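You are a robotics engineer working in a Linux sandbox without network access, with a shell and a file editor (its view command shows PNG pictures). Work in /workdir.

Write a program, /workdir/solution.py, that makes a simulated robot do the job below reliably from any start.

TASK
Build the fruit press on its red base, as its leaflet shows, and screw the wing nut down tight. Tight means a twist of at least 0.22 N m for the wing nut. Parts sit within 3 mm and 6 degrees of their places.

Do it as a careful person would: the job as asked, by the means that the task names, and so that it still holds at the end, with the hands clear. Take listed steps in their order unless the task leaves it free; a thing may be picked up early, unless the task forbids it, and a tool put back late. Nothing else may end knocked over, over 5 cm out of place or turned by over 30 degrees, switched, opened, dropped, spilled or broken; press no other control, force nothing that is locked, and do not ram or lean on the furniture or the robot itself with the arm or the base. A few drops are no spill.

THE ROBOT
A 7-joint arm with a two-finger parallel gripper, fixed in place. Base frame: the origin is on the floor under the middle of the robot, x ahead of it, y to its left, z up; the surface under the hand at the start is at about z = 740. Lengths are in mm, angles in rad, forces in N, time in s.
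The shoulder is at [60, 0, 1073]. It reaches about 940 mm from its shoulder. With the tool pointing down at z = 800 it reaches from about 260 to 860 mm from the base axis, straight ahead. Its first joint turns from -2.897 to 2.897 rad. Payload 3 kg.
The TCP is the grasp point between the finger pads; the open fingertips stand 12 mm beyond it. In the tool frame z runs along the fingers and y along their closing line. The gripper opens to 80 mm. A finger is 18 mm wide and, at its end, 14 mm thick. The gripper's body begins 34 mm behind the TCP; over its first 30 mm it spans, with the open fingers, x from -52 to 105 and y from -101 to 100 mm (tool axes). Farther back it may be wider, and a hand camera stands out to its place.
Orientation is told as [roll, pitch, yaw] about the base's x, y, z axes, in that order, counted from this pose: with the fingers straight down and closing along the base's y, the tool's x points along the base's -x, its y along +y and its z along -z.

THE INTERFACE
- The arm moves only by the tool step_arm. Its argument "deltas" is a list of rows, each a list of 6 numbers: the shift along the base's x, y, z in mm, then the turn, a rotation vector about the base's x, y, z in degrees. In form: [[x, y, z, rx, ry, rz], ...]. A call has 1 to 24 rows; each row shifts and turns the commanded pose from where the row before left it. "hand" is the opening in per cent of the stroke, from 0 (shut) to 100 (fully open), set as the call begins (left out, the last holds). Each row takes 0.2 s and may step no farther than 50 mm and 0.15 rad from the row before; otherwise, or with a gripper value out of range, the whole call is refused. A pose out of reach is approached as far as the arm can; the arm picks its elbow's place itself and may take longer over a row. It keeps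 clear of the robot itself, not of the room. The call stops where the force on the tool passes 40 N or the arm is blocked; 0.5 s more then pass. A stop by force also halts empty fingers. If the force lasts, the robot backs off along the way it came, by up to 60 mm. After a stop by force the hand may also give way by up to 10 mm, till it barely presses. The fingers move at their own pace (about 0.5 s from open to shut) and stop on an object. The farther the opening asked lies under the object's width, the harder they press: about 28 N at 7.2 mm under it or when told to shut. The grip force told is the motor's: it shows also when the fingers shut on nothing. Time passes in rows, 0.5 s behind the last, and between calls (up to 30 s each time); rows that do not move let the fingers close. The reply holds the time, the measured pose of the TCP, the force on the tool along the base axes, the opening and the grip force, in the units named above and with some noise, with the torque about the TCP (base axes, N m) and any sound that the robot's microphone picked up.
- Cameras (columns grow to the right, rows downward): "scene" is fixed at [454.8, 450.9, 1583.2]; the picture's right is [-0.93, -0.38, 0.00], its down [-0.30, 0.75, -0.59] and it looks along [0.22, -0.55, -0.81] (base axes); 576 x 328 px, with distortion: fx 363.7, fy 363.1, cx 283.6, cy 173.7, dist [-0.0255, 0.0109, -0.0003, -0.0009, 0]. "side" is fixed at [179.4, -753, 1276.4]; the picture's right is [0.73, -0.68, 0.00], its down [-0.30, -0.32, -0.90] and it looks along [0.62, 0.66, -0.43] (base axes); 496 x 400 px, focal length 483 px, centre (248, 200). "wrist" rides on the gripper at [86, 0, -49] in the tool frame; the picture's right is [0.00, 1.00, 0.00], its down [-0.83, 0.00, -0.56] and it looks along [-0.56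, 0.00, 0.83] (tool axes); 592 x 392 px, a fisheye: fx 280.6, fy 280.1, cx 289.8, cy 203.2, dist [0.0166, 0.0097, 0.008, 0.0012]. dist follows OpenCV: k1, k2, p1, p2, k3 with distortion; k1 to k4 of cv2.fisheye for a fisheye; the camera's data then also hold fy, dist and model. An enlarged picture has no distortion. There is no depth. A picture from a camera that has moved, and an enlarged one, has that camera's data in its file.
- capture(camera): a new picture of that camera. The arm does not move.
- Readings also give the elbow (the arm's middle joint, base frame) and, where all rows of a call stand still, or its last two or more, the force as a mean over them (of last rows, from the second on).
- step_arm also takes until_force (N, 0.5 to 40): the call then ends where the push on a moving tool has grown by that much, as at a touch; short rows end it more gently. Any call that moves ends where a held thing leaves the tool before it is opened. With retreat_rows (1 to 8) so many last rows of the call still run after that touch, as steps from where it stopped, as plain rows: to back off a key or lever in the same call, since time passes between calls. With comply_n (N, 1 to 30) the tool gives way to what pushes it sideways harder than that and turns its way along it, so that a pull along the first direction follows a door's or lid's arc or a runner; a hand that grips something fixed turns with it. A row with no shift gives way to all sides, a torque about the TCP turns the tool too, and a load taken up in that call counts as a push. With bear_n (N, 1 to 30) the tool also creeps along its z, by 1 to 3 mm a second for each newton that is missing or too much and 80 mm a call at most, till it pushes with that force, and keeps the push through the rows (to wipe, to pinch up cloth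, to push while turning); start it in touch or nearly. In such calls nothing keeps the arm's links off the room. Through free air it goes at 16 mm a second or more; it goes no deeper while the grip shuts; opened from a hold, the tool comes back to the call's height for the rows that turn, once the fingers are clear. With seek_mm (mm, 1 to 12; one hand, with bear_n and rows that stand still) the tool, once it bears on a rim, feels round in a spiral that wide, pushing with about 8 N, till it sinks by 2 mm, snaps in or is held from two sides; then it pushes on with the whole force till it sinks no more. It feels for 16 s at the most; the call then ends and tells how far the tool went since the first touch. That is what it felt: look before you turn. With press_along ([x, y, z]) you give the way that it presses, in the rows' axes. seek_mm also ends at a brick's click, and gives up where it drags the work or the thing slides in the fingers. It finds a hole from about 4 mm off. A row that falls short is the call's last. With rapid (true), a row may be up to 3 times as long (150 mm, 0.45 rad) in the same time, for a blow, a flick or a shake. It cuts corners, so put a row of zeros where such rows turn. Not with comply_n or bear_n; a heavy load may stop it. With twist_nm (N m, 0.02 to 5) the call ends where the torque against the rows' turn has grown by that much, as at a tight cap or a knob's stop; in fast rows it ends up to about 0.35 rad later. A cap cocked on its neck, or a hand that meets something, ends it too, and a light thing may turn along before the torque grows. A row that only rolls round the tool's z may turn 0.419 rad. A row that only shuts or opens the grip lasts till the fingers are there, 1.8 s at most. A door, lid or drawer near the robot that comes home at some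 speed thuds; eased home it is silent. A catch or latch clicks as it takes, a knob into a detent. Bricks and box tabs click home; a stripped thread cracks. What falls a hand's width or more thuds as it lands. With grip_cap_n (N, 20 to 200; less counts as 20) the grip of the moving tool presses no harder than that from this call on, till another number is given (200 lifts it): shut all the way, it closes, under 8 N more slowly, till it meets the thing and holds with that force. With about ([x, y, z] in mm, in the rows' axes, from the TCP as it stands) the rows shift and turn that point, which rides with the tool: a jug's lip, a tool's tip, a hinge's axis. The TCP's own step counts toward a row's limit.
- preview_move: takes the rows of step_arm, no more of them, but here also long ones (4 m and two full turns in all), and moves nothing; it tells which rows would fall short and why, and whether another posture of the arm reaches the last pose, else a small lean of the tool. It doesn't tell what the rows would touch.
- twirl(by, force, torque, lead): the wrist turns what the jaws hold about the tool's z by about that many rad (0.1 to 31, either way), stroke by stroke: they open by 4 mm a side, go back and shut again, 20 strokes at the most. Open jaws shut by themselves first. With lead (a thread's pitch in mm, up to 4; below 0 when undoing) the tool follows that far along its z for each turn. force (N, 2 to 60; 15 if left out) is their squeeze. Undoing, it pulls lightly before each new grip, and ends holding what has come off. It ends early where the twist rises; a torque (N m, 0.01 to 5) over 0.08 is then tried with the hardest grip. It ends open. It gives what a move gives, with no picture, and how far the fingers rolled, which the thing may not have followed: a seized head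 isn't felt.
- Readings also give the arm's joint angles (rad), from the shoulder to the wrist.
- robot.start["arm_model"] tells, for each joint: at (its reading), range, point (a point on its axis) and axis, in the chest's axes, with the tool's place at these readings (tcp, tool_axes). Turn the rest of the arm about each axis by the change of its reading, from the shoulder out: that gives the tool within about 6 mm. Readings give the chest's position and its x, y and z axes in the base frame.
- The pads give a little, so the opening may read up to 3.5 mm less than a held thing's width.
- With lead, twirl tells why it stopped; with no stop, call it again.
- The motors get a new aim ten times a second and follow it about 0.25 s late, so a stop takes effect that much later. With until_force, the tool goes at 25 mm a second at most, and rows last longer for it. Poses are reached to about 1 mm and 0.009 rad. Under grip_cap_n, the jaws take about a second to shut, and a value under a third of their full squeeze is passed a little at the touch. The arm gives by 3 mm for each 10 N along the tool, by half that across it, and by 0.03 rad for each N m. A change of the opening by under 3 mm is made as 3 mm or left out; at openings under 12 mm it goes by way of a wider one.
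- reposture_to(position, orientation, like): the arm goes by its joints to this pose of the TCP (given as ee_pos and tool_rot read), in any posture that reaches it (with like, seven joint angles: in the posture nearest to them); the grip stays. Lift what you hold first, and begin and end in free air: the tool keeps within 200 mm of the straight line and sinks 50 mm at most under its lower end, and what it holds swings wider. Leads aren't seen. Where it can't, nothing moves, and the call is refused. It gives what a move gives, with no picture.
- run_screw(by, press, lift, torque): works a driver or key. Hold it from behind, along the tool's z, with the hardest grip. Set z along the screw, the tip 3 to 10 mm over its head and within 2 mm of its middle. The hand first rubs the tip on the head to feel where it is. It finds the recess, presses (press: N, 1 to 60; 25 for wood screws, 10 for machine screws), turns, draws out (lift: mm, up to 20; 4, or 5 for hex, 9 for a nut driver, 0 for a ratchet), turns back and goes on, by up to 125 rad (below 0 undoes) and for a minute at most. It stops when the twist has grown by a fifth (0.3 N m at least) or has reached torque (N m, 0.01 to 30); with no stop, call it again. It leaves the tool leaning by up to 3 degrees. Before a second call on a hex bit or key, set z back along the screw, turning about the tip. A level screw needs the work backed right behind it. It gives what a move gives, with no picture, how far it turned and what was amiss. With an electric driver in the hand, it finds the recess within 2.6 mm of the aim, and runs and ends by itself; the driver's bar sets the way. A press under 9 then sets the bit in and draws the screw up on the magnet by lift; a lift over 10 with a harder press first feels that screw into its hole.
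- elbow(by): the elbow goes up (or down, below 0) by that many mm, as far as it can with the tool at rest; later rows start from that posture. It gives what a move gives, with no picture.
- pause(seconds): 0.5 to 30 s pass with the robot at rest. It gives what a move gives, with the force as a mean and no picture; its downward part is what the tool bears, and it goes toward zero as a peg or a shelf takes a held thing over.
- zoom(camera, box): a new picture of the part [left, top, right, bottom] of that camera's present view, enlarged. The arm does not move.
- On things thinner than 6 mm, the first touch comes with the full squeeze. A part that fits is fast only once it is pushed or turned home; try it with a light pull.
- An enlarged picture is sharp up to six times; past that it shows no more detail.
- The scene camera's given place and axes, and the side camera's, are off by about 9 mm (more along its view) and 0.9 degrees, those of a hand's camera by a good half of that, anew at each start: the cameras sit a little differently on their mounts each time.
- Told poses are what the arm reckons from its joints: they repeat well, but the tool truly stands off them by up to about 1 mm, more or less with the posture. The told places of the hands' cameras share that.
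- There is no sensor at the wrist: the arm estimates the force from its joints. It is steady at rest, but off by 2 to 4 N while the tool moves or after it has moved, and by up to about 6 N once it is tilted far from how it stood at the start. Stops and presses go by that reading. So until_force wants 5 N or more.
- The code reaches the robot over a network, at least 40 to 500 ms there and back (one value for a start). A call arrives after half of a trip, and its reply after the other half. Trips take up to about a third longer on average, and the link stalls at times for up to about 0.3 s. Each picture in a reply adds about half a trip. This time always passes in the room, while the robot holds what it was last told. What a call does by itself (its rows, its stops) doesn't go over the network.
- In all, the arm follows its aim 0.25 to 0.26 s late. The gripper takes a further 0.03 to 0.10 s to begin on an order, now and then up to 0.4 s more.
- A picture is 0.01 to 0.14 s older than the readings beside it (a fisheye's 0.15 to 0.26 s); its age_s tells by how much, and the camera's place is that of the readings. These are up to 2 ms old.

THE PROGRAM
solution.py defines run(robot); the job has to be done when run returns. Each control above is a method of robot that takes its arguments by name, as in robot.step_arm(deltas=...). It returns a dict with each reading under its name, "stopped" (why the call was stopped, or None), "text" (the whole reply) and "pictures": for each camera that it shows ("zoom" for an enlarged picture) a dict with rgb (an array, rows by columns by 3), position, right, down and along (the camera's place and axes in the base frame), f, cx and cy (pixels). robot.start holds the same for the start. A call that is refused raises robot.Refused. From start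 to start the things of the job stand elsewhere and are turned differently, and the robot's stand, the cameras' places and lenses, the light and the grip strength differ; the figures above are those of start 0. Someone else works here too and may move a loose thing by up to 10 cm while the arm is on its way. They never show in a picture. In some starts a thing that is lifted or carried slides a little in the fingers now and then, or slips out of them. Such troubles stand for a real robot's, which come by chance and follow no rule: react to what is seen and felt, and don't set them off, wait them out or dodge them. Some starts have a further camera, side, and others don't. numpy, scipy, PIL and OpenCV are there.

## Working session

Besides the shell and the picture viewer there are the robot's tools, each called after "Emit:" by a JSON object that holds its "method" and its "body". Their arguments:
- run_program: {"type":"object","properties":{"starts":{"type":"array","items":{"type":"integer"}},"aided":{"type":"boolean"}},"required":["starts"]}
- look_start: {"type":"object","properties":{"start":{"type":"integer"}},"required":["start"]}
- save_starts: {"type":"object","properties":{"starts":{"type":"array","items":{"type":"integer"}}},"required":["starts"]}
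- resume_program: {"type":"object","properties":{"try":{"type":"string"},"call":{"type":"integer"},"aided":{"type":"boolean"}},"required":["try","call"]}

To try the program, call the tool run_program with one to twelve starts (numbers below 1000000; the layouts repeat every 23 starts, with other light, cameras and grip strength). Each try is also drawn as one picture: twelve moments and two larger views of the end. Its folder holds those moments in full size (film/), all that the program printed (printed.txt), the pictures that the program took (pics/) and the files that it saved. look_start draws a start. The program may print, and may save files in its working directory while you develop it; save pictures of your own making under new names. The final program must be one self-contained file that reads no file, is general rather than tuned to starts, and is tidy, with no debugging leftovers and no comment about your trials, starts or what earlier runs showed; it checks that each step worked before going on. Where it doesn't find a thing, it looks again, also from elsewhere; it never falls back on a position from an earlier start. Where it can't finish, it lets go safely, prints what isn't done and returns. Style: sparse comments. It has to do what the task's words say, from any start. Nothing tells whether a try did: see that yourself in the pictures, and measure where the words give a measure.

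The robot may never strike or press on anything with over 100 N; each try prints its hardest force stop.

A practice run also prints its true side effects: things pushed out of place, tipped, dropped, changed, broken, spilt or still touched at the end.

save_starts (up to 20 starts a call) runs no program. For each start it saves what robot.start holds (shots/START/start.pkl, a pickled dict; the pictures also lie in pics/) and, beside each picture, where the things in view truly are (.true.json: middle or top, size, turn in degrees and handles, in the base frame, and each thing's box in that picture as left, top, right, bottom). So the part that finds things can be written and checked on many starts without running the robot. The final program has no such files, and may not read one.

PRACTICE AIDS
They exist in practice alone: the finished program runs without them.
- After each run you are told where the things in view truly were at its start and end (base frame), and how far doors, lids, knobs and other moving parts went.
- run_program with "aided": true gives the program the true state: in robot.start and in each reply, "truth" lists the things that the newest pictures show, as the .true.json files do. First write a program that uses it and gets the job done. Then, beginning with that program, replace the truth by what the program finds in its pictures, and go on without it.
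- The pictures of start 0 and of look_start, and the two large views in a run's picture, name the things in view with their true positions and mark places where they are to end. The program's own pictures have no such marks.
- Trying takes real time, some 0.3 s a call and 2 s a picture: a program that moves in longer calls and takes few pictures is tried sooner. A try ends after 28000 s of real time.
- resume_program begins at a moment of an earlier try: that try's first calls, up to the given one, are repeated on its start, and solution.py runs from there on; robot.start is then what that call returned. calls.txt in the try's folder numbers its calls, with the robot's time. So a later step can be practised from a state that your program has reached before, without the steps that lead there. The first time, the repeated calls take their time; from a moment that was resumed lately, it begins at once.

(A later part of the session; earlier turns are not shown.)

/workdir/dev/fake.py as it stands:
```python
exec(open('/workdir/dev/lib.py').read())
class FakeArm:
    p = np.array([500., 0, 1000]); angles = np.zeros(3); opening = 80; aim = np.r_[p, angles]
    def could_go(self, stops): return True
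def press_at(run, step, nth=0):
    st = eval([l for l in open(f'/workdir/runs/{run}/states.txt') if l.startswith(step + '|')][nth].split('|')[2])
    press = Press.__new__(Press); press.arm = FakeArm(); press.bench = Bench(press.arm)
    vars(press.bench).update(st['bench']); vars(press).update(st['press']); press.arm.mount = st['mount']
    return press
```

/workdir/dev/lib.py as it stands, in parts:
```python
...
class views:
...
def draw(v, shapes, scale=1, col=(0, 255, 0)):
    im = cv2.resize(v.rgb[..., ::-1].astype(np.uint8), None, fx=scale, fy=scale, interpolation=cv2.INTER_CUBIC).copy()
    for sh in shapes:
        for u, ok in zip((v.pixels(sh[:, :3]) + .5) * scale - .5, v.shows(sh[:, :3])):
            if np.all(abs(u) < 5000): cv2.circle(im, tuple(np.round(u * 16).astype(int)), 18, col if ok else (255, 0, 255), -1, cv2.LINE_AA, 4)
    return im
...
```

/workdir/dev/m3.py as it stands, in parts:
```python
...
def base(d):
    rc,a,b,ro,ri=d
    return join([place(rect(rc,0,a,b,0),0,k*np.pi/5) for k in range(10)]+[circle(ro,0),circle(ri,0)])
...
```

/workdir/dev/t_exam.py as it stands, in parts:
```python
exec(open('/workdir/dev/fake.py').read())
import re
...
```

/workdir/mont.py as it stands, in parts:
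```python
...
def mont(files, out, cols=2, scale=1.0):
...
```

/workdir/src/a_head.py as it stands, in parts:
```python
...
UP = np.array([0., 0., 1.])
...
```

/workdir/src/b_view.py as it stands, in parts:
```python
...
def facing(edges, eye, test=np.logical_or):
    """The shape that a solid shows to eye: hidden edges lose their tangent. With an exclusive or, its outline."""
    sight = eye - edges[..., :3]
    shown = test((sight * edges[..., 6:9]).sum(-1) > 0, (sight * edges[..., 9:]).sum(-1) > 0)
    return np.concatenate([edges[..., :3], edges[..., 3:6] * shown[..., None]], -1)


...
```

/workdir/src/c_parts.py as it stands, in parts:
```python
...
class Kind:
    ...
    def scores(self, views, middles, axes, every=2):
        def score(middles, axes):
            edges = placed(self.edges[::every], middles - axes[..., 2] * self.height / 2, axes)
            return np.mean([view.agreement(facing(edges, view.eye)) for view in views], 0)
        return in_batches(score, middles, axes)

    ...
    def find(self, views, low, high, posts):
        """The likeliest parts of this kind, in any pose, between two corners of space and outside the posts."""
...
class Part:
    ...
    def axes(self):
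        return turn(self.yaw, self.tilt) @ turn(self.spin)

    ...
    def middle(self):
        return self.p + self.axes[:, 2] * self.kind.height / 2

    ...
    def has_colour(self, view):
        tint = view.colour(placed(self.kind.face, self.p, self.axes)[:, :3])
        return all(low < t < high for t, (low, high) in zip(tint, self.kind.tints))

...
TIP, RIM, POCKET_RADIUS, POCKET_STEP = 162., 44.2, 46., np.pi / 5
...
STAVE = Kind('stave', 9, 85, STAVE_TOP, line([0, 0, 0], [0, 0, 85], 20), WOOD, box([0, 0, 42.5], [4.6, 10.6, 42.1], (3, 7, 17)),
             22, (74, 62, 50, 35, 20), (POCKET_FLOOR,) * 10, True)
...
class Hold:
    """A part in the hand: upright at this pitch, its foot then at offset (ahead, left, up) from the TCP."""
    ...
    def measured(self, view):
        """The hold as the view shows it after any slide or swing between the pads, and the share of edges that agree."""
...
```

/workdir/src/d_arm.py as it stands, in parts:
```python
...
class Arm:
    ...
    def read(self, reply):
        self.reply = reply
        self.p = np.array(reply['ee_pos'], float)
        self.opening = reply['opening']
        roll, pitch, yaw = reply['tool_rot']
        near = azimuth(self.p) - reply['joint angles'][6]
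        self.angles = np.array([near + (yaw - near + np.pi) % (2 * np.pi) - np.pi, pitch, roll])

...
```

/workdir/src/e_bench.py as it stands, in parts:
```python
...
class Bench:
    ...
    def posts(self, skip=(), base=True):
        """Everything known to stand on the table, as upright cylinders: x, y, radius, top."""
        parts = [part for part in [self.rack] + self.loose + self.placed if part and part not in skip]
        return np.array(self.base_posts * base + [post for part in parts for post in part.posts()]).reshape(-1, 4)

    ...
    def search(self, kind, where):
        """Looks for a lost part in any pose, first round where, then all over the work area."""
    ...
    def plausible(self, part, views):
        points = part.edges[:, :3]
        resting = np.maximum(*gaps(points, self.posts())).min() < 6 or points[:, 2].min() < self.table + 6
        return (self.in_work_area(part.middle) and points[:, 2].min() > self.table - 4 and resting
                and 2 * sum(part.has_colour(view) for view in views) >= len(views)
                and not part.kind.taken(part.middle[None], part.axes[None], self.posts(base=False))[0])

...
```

View /workdir/runs/030_start3/film.png

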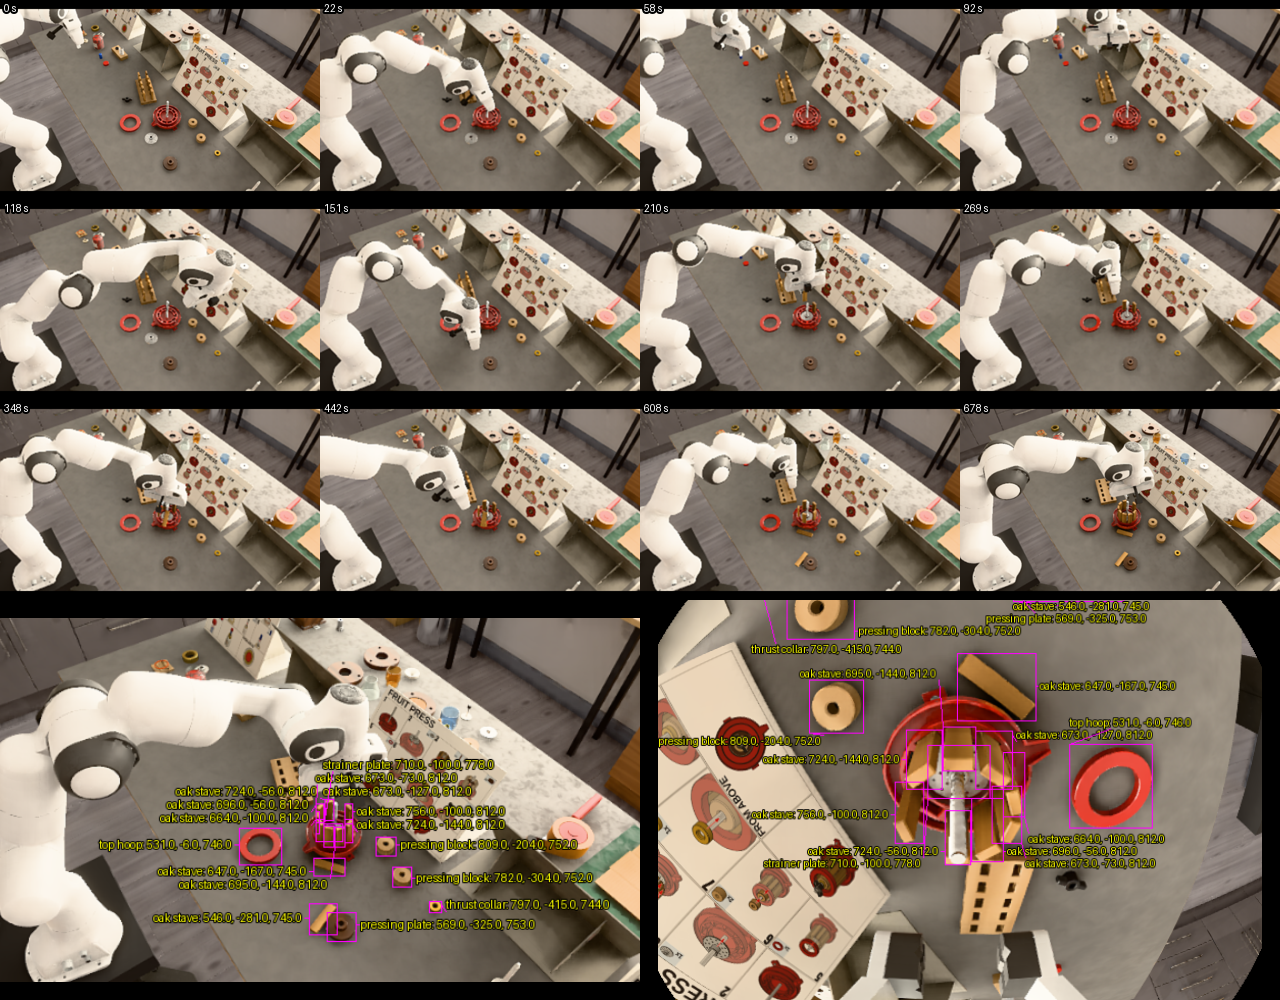

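```bash
cd /workdir && for s in 1 3 4 5 6 7; do echo "== $s"; grep -n -B3 -A6 "set down" runs/030_start$s/log.txt | grep -v "last look\|seat " | grep -i "stave\|set down\|down at\|MISSED" | cut -c1-190 | head -24; done
```

```text
== 1
15:[18 120] set down [520.55 229.85 759.5 ] [0.46 0.   0.  ] 0.0
17-[18 120] MISSED strainer it slipped out of the fingers
52-[48 466] stave [660.82  67.38 746.  ] [-0.61  0.    0.  ] pocket 5.03 1.88
53-[48 466] grip stave 24.0 [-12.03  -0.   -75.87] 0.99 [ 537.99 -132.35  800.99] [-0.53 -0.6   0.  ] 38.13 1.5
55:[49 487] set down [ 420.55 -370.15  815.88] [-0.8   0.99  0.  ] 0.0
56-[50 509] held stave [ 0.16  0.   -3.8 ] -4.5 deg 0.77
57-[50 509] down at 0.013872339088834451 [ 412.63 -362.42  739.9 ]
58-[50 509] stave [ 412.63 -362.42  740.3 ] [-0.8  0.   0. ] pocket 5.03 1.88
61-[52 529] MISSED stave 4 it is not where it was seen
67-[60 586] grip stave 16.4 [ 12.1   -0.   -76.08] -0.98 [ 410.35 -360.66  756.79] [-0.81  0.6   0.  ] 38.26 16.85
70:[61 594] set down [ 420.55 -370.15  815.48] [-1.32 -0.98  0.  ] 0.0
71-[62 617] held stave [ 0.21  0.   -1.12] -0.1 deg 1.00
72:[62 617] MISSED stave 4 something lies where it was to be set down
73:[62 617] set down [ 420.55 -530.15  816.6 ] [-0.97 -0.98  0.  ] 0.0
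74-[63 638] held stave [0.2  0.   0.06] -0.3 deg 1.00
75-[63 638] down at 0.5632254946752937 [ 427.23 -540.69  739.9 ]
78-[63 638] stave [ 427.23 -540.69  740.3 ] [-0.97  0.    0.  ] pocket 5.03 1.88
113-[93 957] stave [704.49 129.58 746.  ] [-0.61  0.    0.  ] pocket 4.4 1.26
114-[93 957] grip stave 24.5 [-11.44  -0.   -51.93] 0.99 [632.2   73.86 776.79] [ 1.58 -0.6   0.  ] 38.59 1.5
116:[94 968] set down [520.55 -10.15 791.6 ] [1.03 0.99 0.  ] 0.0
117-[95 990] held stave [-2.24  0.   -3.41] -5.5 deg 0.79
118-[95 990] down at -0.10464373852948938 [513.8  -21.56 739.9 ]
120-[95 990] stave [513.8  -21.56 740.3 ] [1.03 0.   0.  ] pocket 4.4 1.26
126-[105 1061] stave [704.49 129.58 746.  ] [-0.61  0.    0.  ] pocket 4.4 1.26
== 3
58-[78 471] stave [719.2  184.36 744.97] [-0.37  0.    0.  ] pocket 3.77 0.63
59-[78 471] grip stave 17.2 [  2.83   0.   -81.73] -0.64 [ 680.48 -121.54  852.93] [ 0.64 -0.1   0.  ] 38.51 1.52
61:[79 484] set down [519.8  279.62 820.67] [ 0.55 -0.64  0.  ] 0.0
62-[79 484] MISSED stave 4 it slipped out of the fingers
65-[87 537] examined stave [ 646.76 -167.45  746.19] [([646.9, -167.0, 745.0], 1.57, 0.85), ([646.9, -167.0, 745.0], 1.57, 0.85), ([646.2, -167.9, 747.8], 1.48, 0.71)]
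66-[87 537] found stave [ 622.07 -132.5   744.84] -0.9456348608734932 1.567223459711868 -3.103719034273611 0.8504777719454306
67-[87 537] stave [719.2  184.36 744.97] [-0.37  0.    0.  ] pocket 3.77 0.63
== 4
123-[57 530] MISSED stave 6 it does not go into its place
124:[57 530] set down [520.09 449.34 829.26] [ 0.77 -0.01  0.  ] 0.0
125-[58 596] held stave [0.94 0.   2.34] 1.8 deg 0.51
126-[58 596] down at 0.2818947556097555 [519.87 449.08 739.69]
127-[58 596] stave [519.87 449.08 740.09] [0.77 0.   0.  ] pocket 1.88 -1.26
129-[60 624] held stave [-0.48  0.   -0.28] 0.3 deg 0.99
134-[61 632] held stave [-2.02  0.    3.5 ] 4.8 deg 0.91
136-[61 632] MISSED stave 6 it does not go into its place
137:[61 632] set down [520.09 449.34 824.28] [0.77 0.09 0.  ] 0.0
138-[62 646] held stave [-2.3   0.    3.41] -10.8 deg 0.64
139-[62 646] down at 1.327181162353213 [516.39 446.28 739.69]
140-[62 646] stave [516.39 446.28 740.09] [0.77 0.   0.  ] pocket 1.88 -1.26
142-[63 659] MISSED stave 6 the fingers did not shut on it
143-[71 709] examined stave [544.25 471.45 745.66] [([543.3, 471.2, 745.2], 1.56, 0.87), ([543.3, 471.2, 745.2], 1.56, 0.87), ([544.0, 471.8, 747.6], 1.47, 0.71)]
146-[71 709] grip stave 17.7 [ 11.58   0.   -76.09] -0.98 [518.96 447.9  756.58] [3.91 0.6  0.  ] 38.53 20.0
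149:[72 717] set down [520.09 449.34 815.59] [ 0.25 -0.98  0.  ] 0.0
150-[73 746] held stave [0.97 0.   0.07] -2.6 deg 1.00
151-[73 746] down at 1.3846776879208846 [532.36 452.98 739.69]
152-[73 746] stave [532.36 452.98 740.09] [0.25 0.   0.  ] pocket 1.88 -1.26
155-[75 764] MISSED stave 6 it is not where it was seen
158-[83 806] stave [737.04 359.65 745.79] [0.04 0.   0.  ] pocket 1.88 -1.26
159-[83 806] grip stave 16.6 [ 10.97   0.   -76.34] -0.96 [519.74 447.91 756.58] [0.26 0.6  0.  ] 38.36 20.0
161:[84 815] set down [520.09 449.34 815.94] [ 0.77 -0.96  0.  ] 0.0
162-[84 815] MISSED stave 6 the hand did not get where it was sent
== 5
28-[30 189] stave [686.08 403.96 745.23] [0.15 0.   0.  ] pocket -0.0 3.14
29-[30 189] grip stave 24.3 [ -7.58  -0.   -76.19] 0.97 [624.96 213.03 802.02] [ 1.28 -0.6   0.  ] 26.44 1.5
31:[31 208] set down [545.29 -89.87 815.27] [-0.18  0.97  0.  ] 0.0
32-[32 227] held stave [ 0.06  0.   -1.46] 0.4 deg 0.93
33-[32 227] down at 0.1683430194103721 [537.92 -88.5  739.13]
34-[32 227] stave [537.92 -88.5  739.53] [1.39 0.   0.  ] pocket -0.0 3.14
36-[34 255] held stave [-0.73  0.    0.4 ] 0.6 deg 0.97
== 6
65-[60 502] stave [658.3  294.94 745.25] [0.53 0.   0.  ] pocket 1.26 1.26
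66-[60 502] grip stave 11.4 [  0.     0.   -76.16] 0.31 [630.11  87.   852.79] [1.75 0.2  0.  ] 40.04 10.74
68:[61 514] set down [420.18 350.03 815.31] [0.77 0.31 0.  ] 0.0
69-[62 529] held stave [-3.22  0.   -0.31] 0.6 deg 0.80
70-[62 529] down at 3.8760372614688094 [417.87 348.23 739.15]
71-[62 529] stave [417.87 348.23 739.55] [0.24 0.   0.  ] pocket 1.26 1.26
73-[64 554] held stave [0.57 0.   0.1 ] -0.1 deg 0.92
96-[77 680] held stave [-1.47  0.    6.14] 5.3 deg 0.63
97-[77 680] MISSED stave 9 it does not go into its place
98:[77 680] set down [ 470.18 -169.97  821.49] [-0.39  0.08  0.  ] 0.0
99-[78 695] held stave [-1.98  0.    3.15] 1.3 deg 0.82
100-[78 695] down at -0.23831939431056526 [ 468.08 -169.06  739.15]
101-[78 695] stave [ 468.08 -169.06  739.55] [-0.39  0.    0.  ] pocket 5.66 2.51
103-[80 721] held stave [ 1.71  0.   -0.87] -0.6 deg 0.96
105-[81 728] held stave [-0.45  0.    4.23] 5.5 deg 0.80
106-[81 728] MISSED stave 9 it does not go into its place
107:[81 728] set down [ 470.18 -169.97  823.63] [-0.39  0.09  0.  ] 0.0
108-[82 743] held stave [-3.06  0.    1.15] 3.0 deg 0.75
109-[82 743] down at -0.7833091052531245 [ 468.28 -169.16  739.15]
110-[82 743] stave [ 468.28 -169.16  739.55] [-0.39  0.    0.  ] pocket 5.66 2.51
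112-[84 770] held stave [ 1.64  0.   -0.82] -0.6 deg 0.96
114-[85 777] held stave [-0.43  0.    4.1 ] 4.5 deg 0.80
115-[85 777] MISSED stave 9 it does not go into its place
116:[85 777] set down [ 470.18 -169.97  823.63] [-0.39  0.07  0.  ] 0.0
== 7
79:[65 590] set down [495.52 259.25 816.  ] [ 0.01 -0.96  0.  ] 0.0
80-[66 618] held stave [-0.46  0.    0.89] -1.9 deg 0.92
81:[66 618] MISSED stave 6 something lies where it was to be set down
82:[66 618] set down [620.52 379.25 815.12] [ 0.07 -1.    0.  ] 0.0
83-[67 637] held stave [-0.26  0.    0.15] -0.2 deg 0.97
84-[67 637] down at 1.2334797536231008 [631.78 380.01 740.13]
85-[67 637] stave [631.78 380.01 740.53] [0.07 0.   0.  ] pocket 1.88 -1.26
87-[69 666] held stave [-0.16  0.    0.3 ] 0.4 deg 0.94
```

```bash
cd /workdir && cat > dev/t_a.py <<'E'
exec(open('/workdir/dev/lib.py').read())
ims=[]
for run,i,off,p in (('030_start1',50,[-12.03,0,-75.87],.99),('030_start1',95,[-11.44,0,-51.93],.99),('030_start1',62,[12.1,0,-76.08],-.98),('030_start4',73,[11.58,0,-76.09],-.98),('030_start5',32,[-7.58,0,-76.19],.97),('030_start6',62,[0,0,-76.16],.31)):
    v=views('runs/'+run)[i]
    h=Hold(STAVE,np.array(off),p)
    m,share=h.measured(v)
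    print(run,i,m.offset,m.pitch,share,v.opening)
    part=m.part(v.tcp,v.d['angles'])
    ims.append(draw(v,[facing(part.edges,v.eye)],1))
    ims.append(v.rgb[...,::-1].astype(np.uint8))
mont(ims,'/tmp/m.png',4,.5)
E
python3 dev/t_a.py; grep -n "^61[0-9]\.\|^60[0-9]\.\|^62[0-4]" runs/030_start1/moves.txt | cut -c1-330
```

```text
030_start1 50 [-11.24   0.   -80.61] 0.9116573744011356 0.7666666666666667 21.2
030_start1 95 [-13.29   0.   -55.01] 0.8911087139832751 0.7910447761194029 21.2
030_start1 62 [ 12.25   0.   -76.57] -0.9841254723010882 1.0 21.2
030_start4 73 [ 13.25   0.   -75.36] -1.0418533669118353 1.0 21.1
030_start5 32 [ -9.32   0.   -72.79] 0.8749892974573635 0.3939393939393939 9.6
030_start6 62 [ -0.69   0.   -77.  ] 0.30888078005809316 0.45901639344262296 22.3
256:600.4 1 [0. 0. 3. 0. 0. 0.] {} -> [ 409.7 -360.4  759.5] [-0.8  0.6 -0. ] F [1.1, 0.5, -2.9] [0.24, 0.0, 0.01] op 21.2 elb [348.8, -77.0, 1204.0] J [-0.06  0.98 -0.82  1.82  0.65  1.35 -0.43] 
257:601.9 3 [ 0.  0. 40.  0.  0.  0.] {} -> [ 410.6 -360.2  799.8] [-0.8  0.6 -0. ] F [0.7, 0.5, -3.7] [0.01, 0.15, 0.01] op 21.2 elb [339.0, -70.0, 1228.0] J [-0.02  0.9  -0.87  1.84  0.6   1.4  -0.41] 
258:603.0 1 [0. 0. 0. 0. 0. 0.] {} -> [ 410.6 -360.3  799.6] [-0.8  0.6 -0. ] F [0.6, 0.4, -3.6] [0.02, 0.14, 0.01] op 21.2 elb [339.0, -70.0, 1228.0] J [-0.03  0.9  -0.87  1.84  0.6   1.4  -0.41] 
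259:605.6 3 [  0.3   0.1 134.1  -0.    0.    0. ] {} -> [ 411.1 -359.9  933.5] [-0.8  0.6 -0. ] F [0.1, 0.9, -2.7] [0.01, -0.07, 0.1] op 21.2 elb [297.1, -48.9, 1292.0] J [ 0.09  0.68 -1.04  1.84  0.45  1.59 -0.36] 
260:606.9 2 [-0.1 -0.1 65.5  0.   0.   0. ] {} -> [ 410.4 -359.8  999.8] [-0.8  0.6 -0. ] F [0.7, 1.0, -2.8] [-0.06, 0.05, -0.04] op 21.2 elb [272.0, -47.1, 1316.1] J [ 0.13  0.58 -1.1   1.78  0.37  1.7  -0.32] 
261:608.2 2 [ 0.  -0.1 -0.1 -6.2 -6.1 -0.1] {} -> [ 410.9 -360.7  998.6] [-0.81  0.45  0.  ] F [1.1, 1.8, -3.5] [-0.16, 0.09, 0.08] op 21.2 elb [250.1, -28.9, 1336.7] J [ 0.26  0.49 -1.19  1.92  0.37  1.51 -0.3 ] 
262:611.3 11 [  9.9  -9.8   0.1 -44.6 -24.8 -29.7] {} -> [ 420.4 -370.2  998.9] [-1.33 -0.45  0.  ] F [-0.7, 0.9, -0.3] [-0.26, -0.1, 0.11] op 21.2 elb [210.9, 88.9, 1348.1] J [ 1.02  0.55 -1.71  2.51  0.68  0.42  0.13] 
263:613.0 4 [  0.    0.    0.1 -29.3  -7.4   0. ] {} -> [ 419.6 -371.4  998.9] [-1.33 -0.98  0.01] F [0.4, 0.7, 0.7] [0.12, -0.08, 0.1] op 21.2 elb [243.2, 83.0, 1330.1] J [ 0.84  0.56 -1.34  2.66  0.79 -0.36  0.21] 
264:614.1 1 [ 0.2  0.3 -9.6 -0.   0.1  0. ] {} -> [ 420.4 -370.8  989.5] [-1.33 -0.98  0.01] F [1.2, -0.2, 2.5] [0.25, -0.03, 0.25] op 21.2 elb [247.9, 76.9, 1329.0] J [ 0.79  0.56 -1.28  2.66  0.78 -0.39  0.23] 
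265:615.8 3 [   0.     0.1 -129.    -0.     0.1    0. ] {} -> [ 420.5 -370.1  860.7] [-1.33 -0.98  0.01] F [0.3, 1.1, -0.1] [0.06, -0.12, -0.01] op 21.2 elb [343.8, 79.0, 1213.1] J [ 0.52  0.99 -1.04  2.65  0.2  -0.57  1.07] 
266:616.9 1 [0. 0. 0. 0. 0. 0.] {} -> [ 420.5 -370.3  860.7] [-1.33 -0.98  0.01] F [-0.1, 1.8, 0.5] [0.05, -0.12, -0.02] op 21.2 elb [343.8, 79.0, 1213.1] J [ 0.52  0.99 -1.04  2.65  0.2  -0.57  1.07] 
267:619.0 1 [  0.    0.  -14.3  -0.1   0.1  -0. ] {} -> [ 421.  -370.2  846.5] [-1.32 -0.98 -0.01] F [0.7, 0.7, 0.0] [0.03, -0.03, -0.02] op 21.2 elb [354.0, 96.9, 1178.2] J [ 0.56  1.12 -1.1   2.64  0.03 -0.57  1.3 ] 
268:620.5 11 [ -0.1   0.  -30.    0.    0.    0. ] {'until_force': 7} -> [ 418.7 -369.9  842.5] [-1.33 -0.98 -0.01] F [1.4, 0.9, 1.2] [0.16, 0.1, -0.03] op 21.2 elb [354.0, 92.9, 1180.0] J [ 0.54  1.1  -1.06  2.64  0.09 -0.57  1.25] ['out of reach, approached as far as the arm can: row 3 (row 3: joint 6 at its end (1 is at ']
269:621.9 2 [0. 0. 0. 0. 0. 0.] {'hand': 0.0} -> [ 418.7 -369.9  842.6] [-1.33 -0.98 -0.01] F [1.4, 0.9, 1.2] [0.17, 0.1, -0.04] op 21.2 elb [354.0, 92.9, 1180.0] J [ 0.54  1.1  -1.06  2.64  0.09 -0.57  1.25] 
270:623.2 2 [ 0.   0.  87.8  0.   0.   0. ] {} -> [ 418.9 -370.3  930.5] [-1.33 -0.98 -0.01] F [1.2, 1.9, 0.0] [-0.16, -0.09, -0.11] op 21.2 elb [306.1, 104.9, 1261.0] J [ 0.7   0.87 -1.32  2.72  0.02 -0.44  1.09] 
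271:624.3 1 [0. 0. 0. 0. 0. 0.] {} -> [ 419.3 -370.2  930.1] [-1.33 -0.98 -0.01] F [0.8, 2.2, -0.2] [-0.2, -0.09, -0.08] op 21.2 elb [306.9, 104.9, 1260.0] J [ 0.7   0.87 -1.31  2.72  0.02 -0.45  1.09] 
```

View /tmp/m.png

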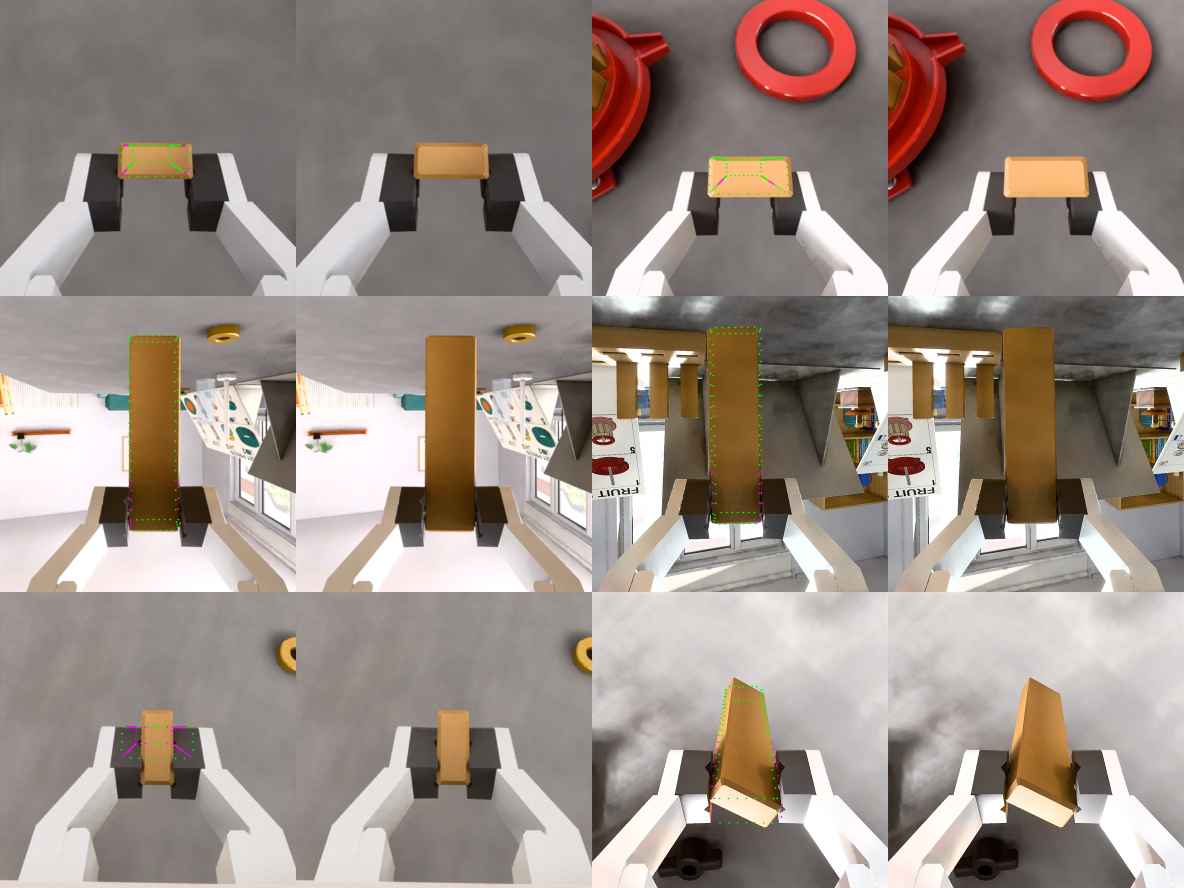

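```bash
cd /workdir && grep -n "DROP" -A4 runs/030_start4/log.txt | cut -c1-260 | tail -8; grep -h "force passed\|stopped\|Stopped" runs/02[89]*/moves.txt | grep -v until_force | cut -c1-60,200-400 | head; grep -c . runs/030_start4/moves.txt; grep -o "\['.*" runs/030_start4/moves.txt | cut -c1-70 | sed 's/[0-9.]\+/N/g' | sort | uniq -c | sort -rn | head; python3 - <<'E'
exec(open('/workdir/dev/lib.py').read())
V=views('runs/030_start4')
import re
for l in open('runs/030_start4/log.txt'):
    if 'examined' in l: print(l[:250])
ims=[V[i].rgb[...,::-1].astype(np.uint8) for i in range(45,53)]
mont(ims,'/tmp/m.png',4,.5)
E
```

```text
26-[29 210] examined stave [694.51 281.98 790.16] [([694.6, 281.8, 790.2], 0.0, 0.73), ([694.6, 281.8, 790.1], 0.0, 0.73), ([694.5, 281.7, 800.5], 0.01, 0.68)]
27-[29 210] found stave [694.77 281.73 747.67] 0.07369414111608646 0.0 0.0 0.7302350095131223
--
55:[45 384] DROP stave 6 [-14.19  42.96 202.61]
56-[45 384] MISSED stave 6 it slipped out of the fingers
57-[48 416] unwind [2.541, 0.583, -2.22, 2.553, 0.646, 0.846, -0.473]
58-[48 416] repostured [ 479.9   -1.4 1140.6   -0.     0.    -0. ] [-0.073, -0.435, 0.063, 2.335, 0.024, 1.243, -0.021]
59-[53 461] examined stave [665.73 306.09 754.32] [([681.5, 304.7, 762.9], 1.56, 0.59), ([661.0, 303.2, 765.6], 1.56, 0.55), ([660.8, 311.5, 765.3], 1.57, 0.55)]
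108.2 3 [  0.4   0.2 129.4  -0.    0.1  -0. ] {} -> [ 562.1 ow 3: the held thing left the tool; the commanded pose is now the measured one']
666.4 3 [ -0.2  -0.2 133.6   0.   -0.1  -0. ] {} -> [ 663.  ing left the tool; the commanded pose is now the measured one']
225.2 14 [ -36.7 -137.5    0.1   -0.1    0.  -105.7] {} -> [ 0.24  1.24  0.44] ['heard: thud', 'stopped in row 4: the held thing left the tool; the commanded pose is now the measured one']
479
     40 ['stopped in row N: the force on the tool passed its limit at N N (th
     22 ['stopped in row N: the force on the tool changed by as much as was as
      2 ['heard: thud', 'left the tool']
      1 ['stopped in row N: the force on the tool changed by as much as was a
      1 ['out of reach, approached as far as the arm can: row N (row N: joint 
      1 ['left the tool']
[29 210] examined stave [694.51 281.98 790.16] [([694.6, 281.8, 790.2], 0.0, 0.73), ([694.6, 281.8, 790.1], 0.0, 0.73), ([694.5, 281.7, 800.5], 0.01, 0.68)]

[53 461] examined stave [665.73 306.09 754.32] [([681.5, 304.7, 762.9], 1.56, 0.59), ([661.0, 303.2, 765.6], 1.56, 0.55), ([660.8, 311.5, 765.3], 1.57, 0.55)]

[71 709] examined stave [544.25 471.45 745.66] [([543.3, 471.2, 745.2], 1.56, 0.87), ([543.3, 471.2, 745.2], 1.56, 0.87), ([544.0, 471.8, 747.6], 1.47, 0.71)]

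[83 806] examined stave [487.92 439.46 745.78] [([487.1, 439.3, 745.3], 1.56, 0.88), ([487.9, 439.5, 745.2], 1.56, 0.88), ([483.0, 438.3, 745.3], 1.56, 0.66)]
```

View /tmp/m.png

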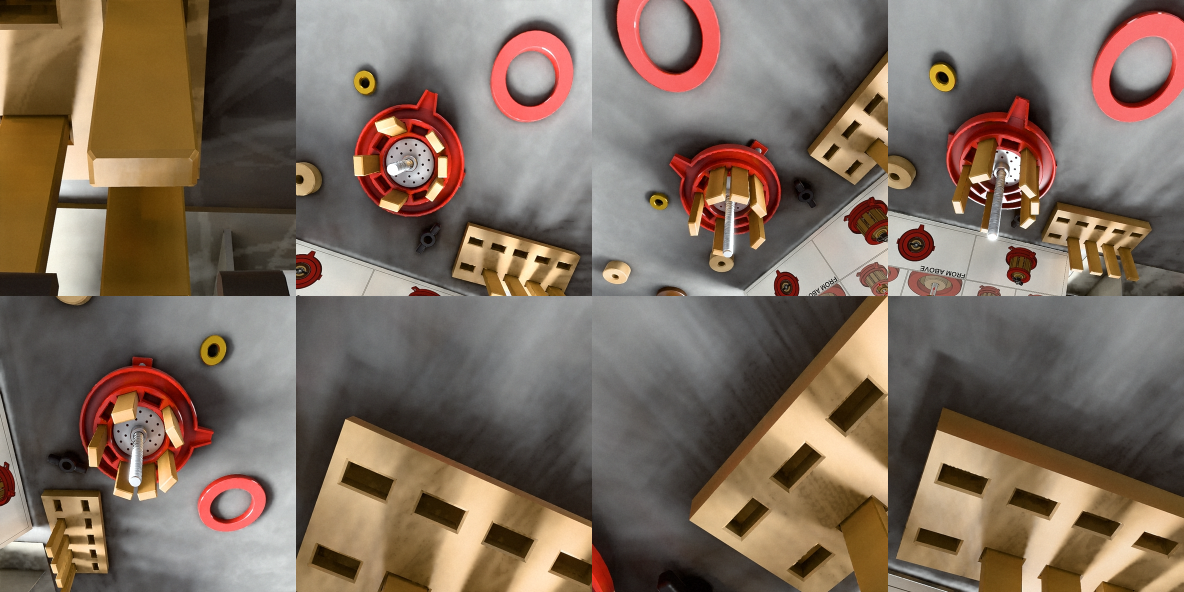

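```bash
cd /workdir && cat runs/02[5-9]_*/log.txt runs/030*/log.txt | grep "examined" | python3 -c "
import sys,re,collections
d=collections.defaultdict(list)
for l in sys.stdin:
    m=re.search(r'examined (.*?) \[.*?\] (\[.*)',l)
    L=eval(m[2]); d[m[1]].append((L[0][2],L[0][1],round(L[0][0][2]-740)) if L else None)
for k,v in d.items(): print(k,sorted(v,key=lambda x:x or (0,)))
"; grep -h "DROP" runs/030*/log.txt | wc -l; sed -n 1,200p runs/030_start1/log.txt | grep -A8 "DROP wing" | cut -c1-250
```

```text
30
[164 1674] DROP wing nut [ -0.25   0.45 204.1 ]
[164 1674] MISSED wing nut it slipped out of the fingers
[168 1710] unwind [1.3, -0.518, -1.559, 2.04, -0.513, 1.148, -1.068]
[168 1710] repostured [ 480.2    0.4 1140.2    0.    -0.     0. ] [-0.07, -0.435, 0.061, 2.337, 0.028, 1.237, -0.024]
[172 1754] examined wing nut [ 589.12 -124.81  870.85] [([589.6, -125.1, 871.1], 0.34, 0.77), ([589.5, -125.1, 871.2], 0.34, 0.77), ([590.4, -127.3, 871.8], 0.16, 0.55)]
[172 1754] found wing nut [ 587.44 -122.14  860.69] -0.9454668808919824 0.33881455690302736 -2.311222587830697 0.7663584848185039Traceback (most recent call last):
  File "<string>", line 6, in <module>
    L=eval(m[2]); d[m[1]].append((L[0][2],L[0][1],round(L[0][0][2]-740)) if L else None)
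  File "<string>", line 1, in <module>
NameError: name 'array' is not defined. Did you forget to import 'array'?
```

```bash
cd /workdir && cat runs/02[7-9]_*/log.txt runs/030*/log.txt | grep "examined" | python3 -c "
import sys,re,collections
from numpy import array
import numpy as np
d=collections.defaultdict(list)
for l in sys.stdin:
    m=re.search(r'examined (.*?) \[.*?\] (\[.*)',l)
    try: L=eval(m[2])
    except: continue
    d[m[1]].append((L[0][2],L[0][1],round(L[0][0][2]-740)) if L else None)
for k,v in d.items(): print(k,sorted(v,key=lambda x:x or (0,)))
"; for s in 1 3 4 5 6 7; do echo "== $s"; grep -h "DROP\|found\|MISSED" runs/030_start$s/log.txt | grep -v "slipped" | cut -c1-150 | head -30; done
```

```text
pressing plate [(np.float64(0.81), np.float64(0.01), 13)]
strainer [(np.float64(0.8), np.float64(0.0), 8), (0.82, 0.01, 8), (np.float64(0.83), np.float64(0.0), 8), (0.84, 0.01, 8), (np.float64(0.85), np.float64(0.0), 8)]
pressing block [None, None, None, None, None, (np.float64(0.08), np.float64(0.69), 20), (np.float64(0.17), np.float64(0.93), 49), (np.float64(0.17), np.float64(1.26), 28), (np.float64(0.18), np.float64(1.49), 44), (np.float64(0.21), np.float64(1.17), 39), (np.float64(0.23), np.float64(0.93), 53), (np.float64(0.24), np.float64(1.47), 30), (np.float64(0.28), np.float64(1.46), 40), (np.float64(0.3), np.float64(1.45), 51), (np.float64(0.31), np.float64(1.23), 39), (np.float64(0.32), np.float64(1.08), 68), (np.float64(0.33), np.float64(1.08), 88), (np.float64(0.37), np.float64(0.19), 17), (np.float64(0.37), np.float64(1.05), 91), (np.float64(0.37), np.float64(1.06), 87), (np.float64(0.38), np.float64(1.06), 94), (np.float64(0.4), np.float64(1.08), 88), (np.float64(0.43), np.float64(0.08), 14), (np.float64(0.43), np.float64(0.98), 24), (np.float64(0.45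), np.float64(0.07), 14), (np.float64(0.47), np.float64(0.98), 49), (np.float64(0.48), np.float64(0.03), 13), (np.float64(0.5), np.float64(0.0), 108), (np.float64(0.51), np.float64(0.03), 108), (np.float64(0.52), np.float64(0.02), 108), (np.float64(0.53), np.float64(0.01), 108), (np.float64(0.53), np.float64(0.02), 108), (np.float64(0.53), np.float64(0.02), 108), (np.float64(0.53), np.float64(0.02), 108), (np.float64(0.53), np.float64(0.03), 108), (np.float64(0.54), np.float64(0.01), 108), (np.float64(0.54), np.float64(0.01), 108), (np.float64(0.54), np.float64(0.01), 108), (np.float64(0.54), np.float64(0.02), 108), (np.float64(0.54), np.float64(0.02), 108), (np.float64(0.54), np.float64(0.02), 108), (np.float64(0.54), np.float64(0.02), 108), (np.float64(0.54), np.float64(0.02), 108), (np.float64(0.54), np.float64(0.02), 108), (np.float64(0.54), np.float64(0.02), 108), (np.float64(0.55), np.float64(0.01), 12), (np.float64(0.55), np.float64(0.02), 108), (np.float64(0.55), np.float64(0.02), 108), (np.float64(0.55), np.float64(0.02), 108), (np.float64(0.55), np.float64(0.02), 108), (np.float64(0.55), np.float64(0.03), 108), (np.float64(0.56), np.float64(0.04), 13), (0.74, 0.01, 12), (0.74, 0.01, 13)]
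thrust collar [(np.float64(0.73), np.float64(0.07), 4), (0.77, 0.01, 5)]
stave [(0.4, 1.55, 25), (0.42, 1.57, 10), (0.49, 1.57, 8), (0.59, 1.56, 23), (0.64, 0.02, 73), (0.71, 0.01, 71), (0.71, 0.01, 74), (0.71, 1.55, 50), (0.72, 0.01, 49), (0.72, 0.01, 72), (0.73, 0.0, 50), (0.74, 0.0, 50), (0.74, 0.01, 72), (0.74, 0.15, 79), (0.76, 1.57, 54), (0.77, 0.02, 49), (0.77, 1.38, 52), (0.78, 1.56, 4), (0.79, 0.81, 68), (0.8, 1.56, 5), (0.81, 0.54, 78), (0.82, 1.55, 26), (0.82, 1.56, 25), (0.82, 1.57, 4), (0.84, 1.57, 5), (0.85, 1.57, 5), (0.85, 1.57, 5), (0.87, 1.56, 5), (0.88, 1.56, 5), (np.float64(0.9), np.float64(1.57), 5)]
top hoop [(np.float64(0.79), np.float64(0.01), 6)]
wing nut [(0.77, 0.34, 131), (0.78, 0.04, 151)]
== 1
[18 120] DROP strainer [-89.45 379.75  64.5 ]
[26 213] found pressing block [514.15 231.82 740.3 ] -4.631929948067869 0.0 0.0 0.7373905437669331
[40 387] DROP stave 4 [ 13.25 -44.85 264.7 ]
[48 466] found stave [ 530.33 -127.82  788.78] -0.5344973015161398 1.5512216592716745 -3.128418872661282 0.7055092965699571
[52 529] MISSED stave 4 it is not where it was seen
[60 586] found stave [ 416.47 -367.03  744.62] 2.336106274830324 1.5633461594823093 -0.026399161863452633 0.7962193540359589
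[62 617] MISSED stave 4 something lies where it was to be set down
[76 804] DROP stave 8 [ 18.65  91.65 269.3 ]
[84 875] found stave [631.67  40.97 764.82] 1.5688643068180583 1.557982035293175 -3.087953674921041 0.8177889077367454
[85 894] MISSED stave 8 the hand touched something on its way down
[93 957] found stave [632.46  40.99 764.8 ] 1.5789718775628492 1.5539875514694976 3.0779823425201616 0.8167182458970424
[97 1010] MISSED stave 8 it is not where it was seen
[105 1061] found stave [517.99 -23.65 744.4 ] -1.9929337582913402 1.5669006187039054 -3.057570534183174 0.8376761104105408
[111 1152] DROP stave 9 [ 93.25 277.45 190.1 ]
[119 1206] found stave [703.67 129.08 746.32] -0.6192504628388757 0.0 0.0 0.773601017827218
[123 1256] DROP stave 10 [ 37.45  26.15 201.9 ]
[139 1384] found stave [ 648.29 -123.18  768.24] 3.790100297648247 0.0 0.0 0.7113229136560536
[152 1555] DROP thrust collar [ -92.05 -323.35   56.1 ]
[160 1614] found thrust collar [ 518.33 -473.4   740.3 ] 0.09334412562237637 0.0 0.0 0.7683908467292611
[164 1674] DROP wing nut [ -0.25   0.45 204.1 ]
[172 1754] found wing nut [ 587.44 -122.14  860.69] -0.9454668808919824 0.33881455690302736 -2.311222587830697 0.7663584848185039
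== 3
[34 147] DROP strainer [  0.3   -0.42 194.53]
[35 162] found strainer [ 709.8  -100.38  769.27] 0.0 0.0 0.0 0.0
[39 199] DROP stave 2 [ 13.3   44.58 197.23]
[47 258] found stave [724.5  -56.19 769.75] 1.2287064667035639 0.0 0.0 0.7162306925394833
[48 270] DROP stave 3 [-37.1   26.68 197.03]
[56 322] found stave [672.96 -73.63 768.98] 2.5385417579612835 0.0 0.0 0.7360680754184764
[57 334] DROP stave 4 [-37.5  -27.12 198.13]
[65 390] found stave [ 657.42 -146.82  778.52] 0.6283685456774141 0.8081012739977653 -0.05533205594192436 0.7881763214984451
[70 431] MISSED stave 4 it does not show in its place
[78 471] found stave [ 648.78 -145.06  781.31] 0.6383658369603514 0.5382362958432708 3.0869441631958012 0.8138466692819335
[87 537] found stave [ 622.07 -132.5   744.84] -0.9456348608734932 1.567223459711868 -3.103719034273611 0.8504777719454306
== 4
[19 116] DROP strainer [  1.41   0.16 193.71]
[20 137] found strainer [610.09 149.34 770.09] 0.0 0.0 0.0 0.0
[21 142] DROP stave 1 [ 80.21 114.86 265.01]
[29 210] found stave [694.77 281.73 747.67] 0.07369414111608646 0.0 0.0 0.7302350095131223
[45 384] DROP stave 6 [-14.19  42.96 202.61]
[53 461] found stave [683.55 262.2  762.66] 1.6181795587379342 1.5646140264485795 2.501010797874316 0.5909110850002501
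[57 530] MISSED stave 6 it does not go into its place
[61 632] MISSED stave 6 it does not go into its place
[63 659] MISSED stave 6 the fingers did not shut on it
[71 709] found stave [512.58 441.79 744.94] 0.7637171760796406 1.5636472819416236 0.05679430101916167 0.8679142972182591
[75 764] MISSED stave 6 it is not where it was seen
[83 806] found stave [446.01 428.49 744.96] 0.2575189116300437 1.5622959156443985 -3.1042866792282306 0.8787855449735003
[84 815] MISSED stave 6 the hand did not get where it was sent
[87 877] MISSED stave 6 it is not where it was seen
== 5
[22 124] DROP stave 1 [ 50.01  25.97 264.97]
[30 189] found stave [622.39 204.61 794.43] 1.275569326711031 1.5699171265594103 1.591058853826023 0.7595640254825757
[36 270] DROP stave 2 [-37.49  27.97 196.57]
[52 363] found stave [572.74 276.88 771.69] -3.7405240348874997 0.0 0.0 0.7087729392234273
[53 375] DROP stave 3 [ 83.21 117.77 265.47]
[61 429] found stave [691.95 366.29 747.27] 3.324190190238232 0.0 0.0 0.7418969660720045
[70 514] DROP stave 5 [ 14.71  43.37 197.67]
[78 570] found stave [527.02 383.98 744.43] -0.5683461606169239 1.5655955800312131 -3.070061458957021 0.8501201666155699
[85 634] DROP stave 7 [128.61 124.17 189.97]
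[93 684] found stave [526.79 383.65 744.33] -0.5617496299418214 1.5674174483156293 -3.0811163563442445 0.8229491674862105
== 6
[18 98] DROP strainer [-180.88  -21.03   60.95]
[26 167] found strainer [428.46  28.46 739.55] 0.0818195112630547 0.0 0.0 0.8245996277218682
[40 332] DROP stave 4 [ 14.12 -43.73 137.15]
[48 386] found stave [586.57  35.83 783.99] -0.05677418465591438 1.3750372705786034 -1.6949880252226384 0.7673830897729091
[52 429] DROP stave 5 [ 14.52  44.17 197.15]
[60 502] found stave [624.22  94.13 777.31] -0.6030836730465347 0.15033401135183794 1.8313140510357007 0.7448981924792436
[77 680] MISSED stave 9 it does not go into its place
[81 728] MISSED stave 9 it does not go into its place
[85 777] MISSED stave 9 it does not go into its place
[89 826] MISSED stave 9 it does not go into its place
[93 875] MISSED stave 9 it does not go into its place
[97 924] MISSED stave 9 it does not go into its place
[101 982] MISSED stave 9 it does not go into its place
[105 1030] MISSED stave 9 it does not go into its place
== 7
[18 113] DROP strainer [ -84.42 -303.75   61.37]
[26 180] found strainer [ 575.96 -304.08  740.53] -3.510719632964374 0.0 0.0 0.8373531049025728
[34 281] DROP stave 2 [ 72.18 153.45 190.27]
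[42 351] found stave [732.26 152.9  746.48] -3.1309405359628695 0.0 0.0 0.7158953534567457
[56 513] DROP stave 6 [-13.92  44.25 141.17]
[64 582] found stave [575.98  82.05 743.9 ] 2.9175360670432253 1.5620226537271855 -0.017654365659002816 0.7838462769007499
[66 618] MISSED stave 6 something lies where it was to be set down
[78 768] DROP stave 9 [ 37.78 -27.85 141.37]
[86 840] found stave [697.67 -28.02 770.09] 2.5198207822872685 0.0 0.0 0.6425250485040541
[90 888] DROP pressing plate [ -0.12  -0.15 201.37]
[91 909] found pressing plate [660.52  -0.75 786.53] 0.0 0.0 0.0 0.0
[98 991] DROP pressing block 2 [  92.98 -173.45  190.07]
[106 1070] found pressing block [ 752.86 -173.96  740.53] -1.7234673201580026 0.0 0.0 0.7383250846312415
[111 1142] DROP thrust collar [  0.28  -0.15 179.67]
[112 1153] found thrust collar [660.52  -0.75 860.53] 0.0 0.0 0.0 0.0
[114 1181] DROP wing nut [ -0.12  -0.25 189.47]
[122 1251] found wing nut [660.39  -0.71 880.41] -3.1566478687927777 0.0 0.0 0.7838373780938463
```

```bash
cd /workdir && cat > dev/t_a.py <<'E'
exec(open('/workdir/dev/fake.py').read())
for run,step,nth,i0 in (('030_start4','stave 6',1,46),('030_start7','stave 9',1,79),('030_start3','stave 2',1,40),('030_start1','stave 10',1,124),('030_start5','stave 2',1,37),('030_start6','stave 5',1,53)):
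    press=press_at(run,step,nth); b=press.bench
    V=views('runs/'+run)[i0:i0+4]
    seats=b.seats(STAVE)
    print(run,[v.d['radius'] for v in V],'seat scores',np.round([STAVE.scores(V,s.middle[None],s.axes[None],1)[0] for s in seats],2))
    centre=V[0].d['target']-UP*20
    for g in STAVE.find(V,centre-[200,200,2],centre+[200,200,TIP+10],b.posts(base=False))[:5]:
        print('   ',g.middle-b.base.p,round(g.tilt,2),round(g.score,2),b.plausible(g,V),[g.has_colour(v) for v in V])
E
python3 dev/t_a.py
```

```text
030_start4 [190, 190, 190, 190] seat scores [0.1  0.6  0.19 0.12 0.13]
    [ 55.64 156.75  14.23] 1.45 0.67 True [True, True, True, True]
    [ 57.52 157.65  10.58] 1.46 0.66 False [True, True, True, True]
    [-13.75  43.96  74.54] 0.01 0.65 True [True, True, True, True]
    [181.58  75.67   6.27] 1.48 0.65 False [False, False, False, False]
    [172.64  77.81  22.6 ] 1.4 0.64 False [False, False, False, False]
030_start7 [190, 190, 190, 190] seat scores [0.13 0.71]
    [ 38.32 -27.43  71.54] 0.02 0.76 True [True, True, False, True]
    [194.66  86.36   2.06] 1.44 0.66 False [False, False, False, False]
    [190.89  73.76   8.42] 1.24 0.66 False [False, False, False, False]
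    [183.62 -28.58   4.15] 1.54 0.65 False [False, False, False, False]
    [180.79 -44.59  10.42] 1.54 0.65 False [False, False, False, False]
030_start3 [190, 190, 190, 190] seat scores [ 0.15  0.69  0.11  0.13  0.22  0.08  0.08 -0.02  0.02]
    [14.41 44.19 72.02] 0.02 0.73 True [True, True, True, False]
    [183.17 109.31   3.48] 1.28 0.67 False [False, False, False, False]
    [182.41  66.08   8.53] 1.31 0.66 False [False, False, False, False]
    [181.79  46.52  10.03] 1.2 0.65 False [False, False, False, False]
    [-21.42 152.22  11.97] 1.24 0.64 False [True, True, True, True]
030_start1 [190, 190, 190, 190] seat scores [0.66]
    [ -7.41 181.52  15.16] 1.38 0.68 True [True, False, True, True]
    [51.72 -0.75 74.78] 0.13 0.66 False [True, True, True, True]
    [ -5.85 183.98  10.23] 1.4 0.66 False [True, True, True, True]
    [ -3.87 181.38  13.06] 1.34 0.64 False [True, False, True, True]
    [ -2.06 177.82  14.74] 1.28 0.63 False [True, False, True, True]
030_start5 [190, 190, 190, 190] seat scores [-0.02  0.08  0.03  0.64  0.14  0.17  0.08 -0.03  0.05]
    [ 50.3  164.82   8.82] 1.57 0.73 True [True, True, True, True]
    [ 50.83 154.22  11.44] 1.51 0.7 True [True, True, True, True]
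    [ 52.08 136.9   14.75] 1.4 0.67 True [True, True, True, True]
    [ 50.12 143.64  16.41] 1.44 0.66 True [True, True, True, True]
    [ 51.82 147.16  13.57] 1.49 0.65 True [True, True, True, True]
030_start6 [190, 190, 190, 190] seat scores [0.26 0.13 0.1  0.13 0.07 0.02]
    [20.02 39.89 77.39] 0.13 0.74 True [False, True, True, True]
    [184.42  48.01   8.26] 1.53 0.71 False [False, False, False, False]
    [19.28 40.71 81.83] 0.14 0.7 True [True, True, True, True]
    [183.31  51.53   9.94] 1.48 0.7 False [False, False, True, False]
    [186.45  26.26   6.08] 1.56 0.7 False [False, False, False, False]
```

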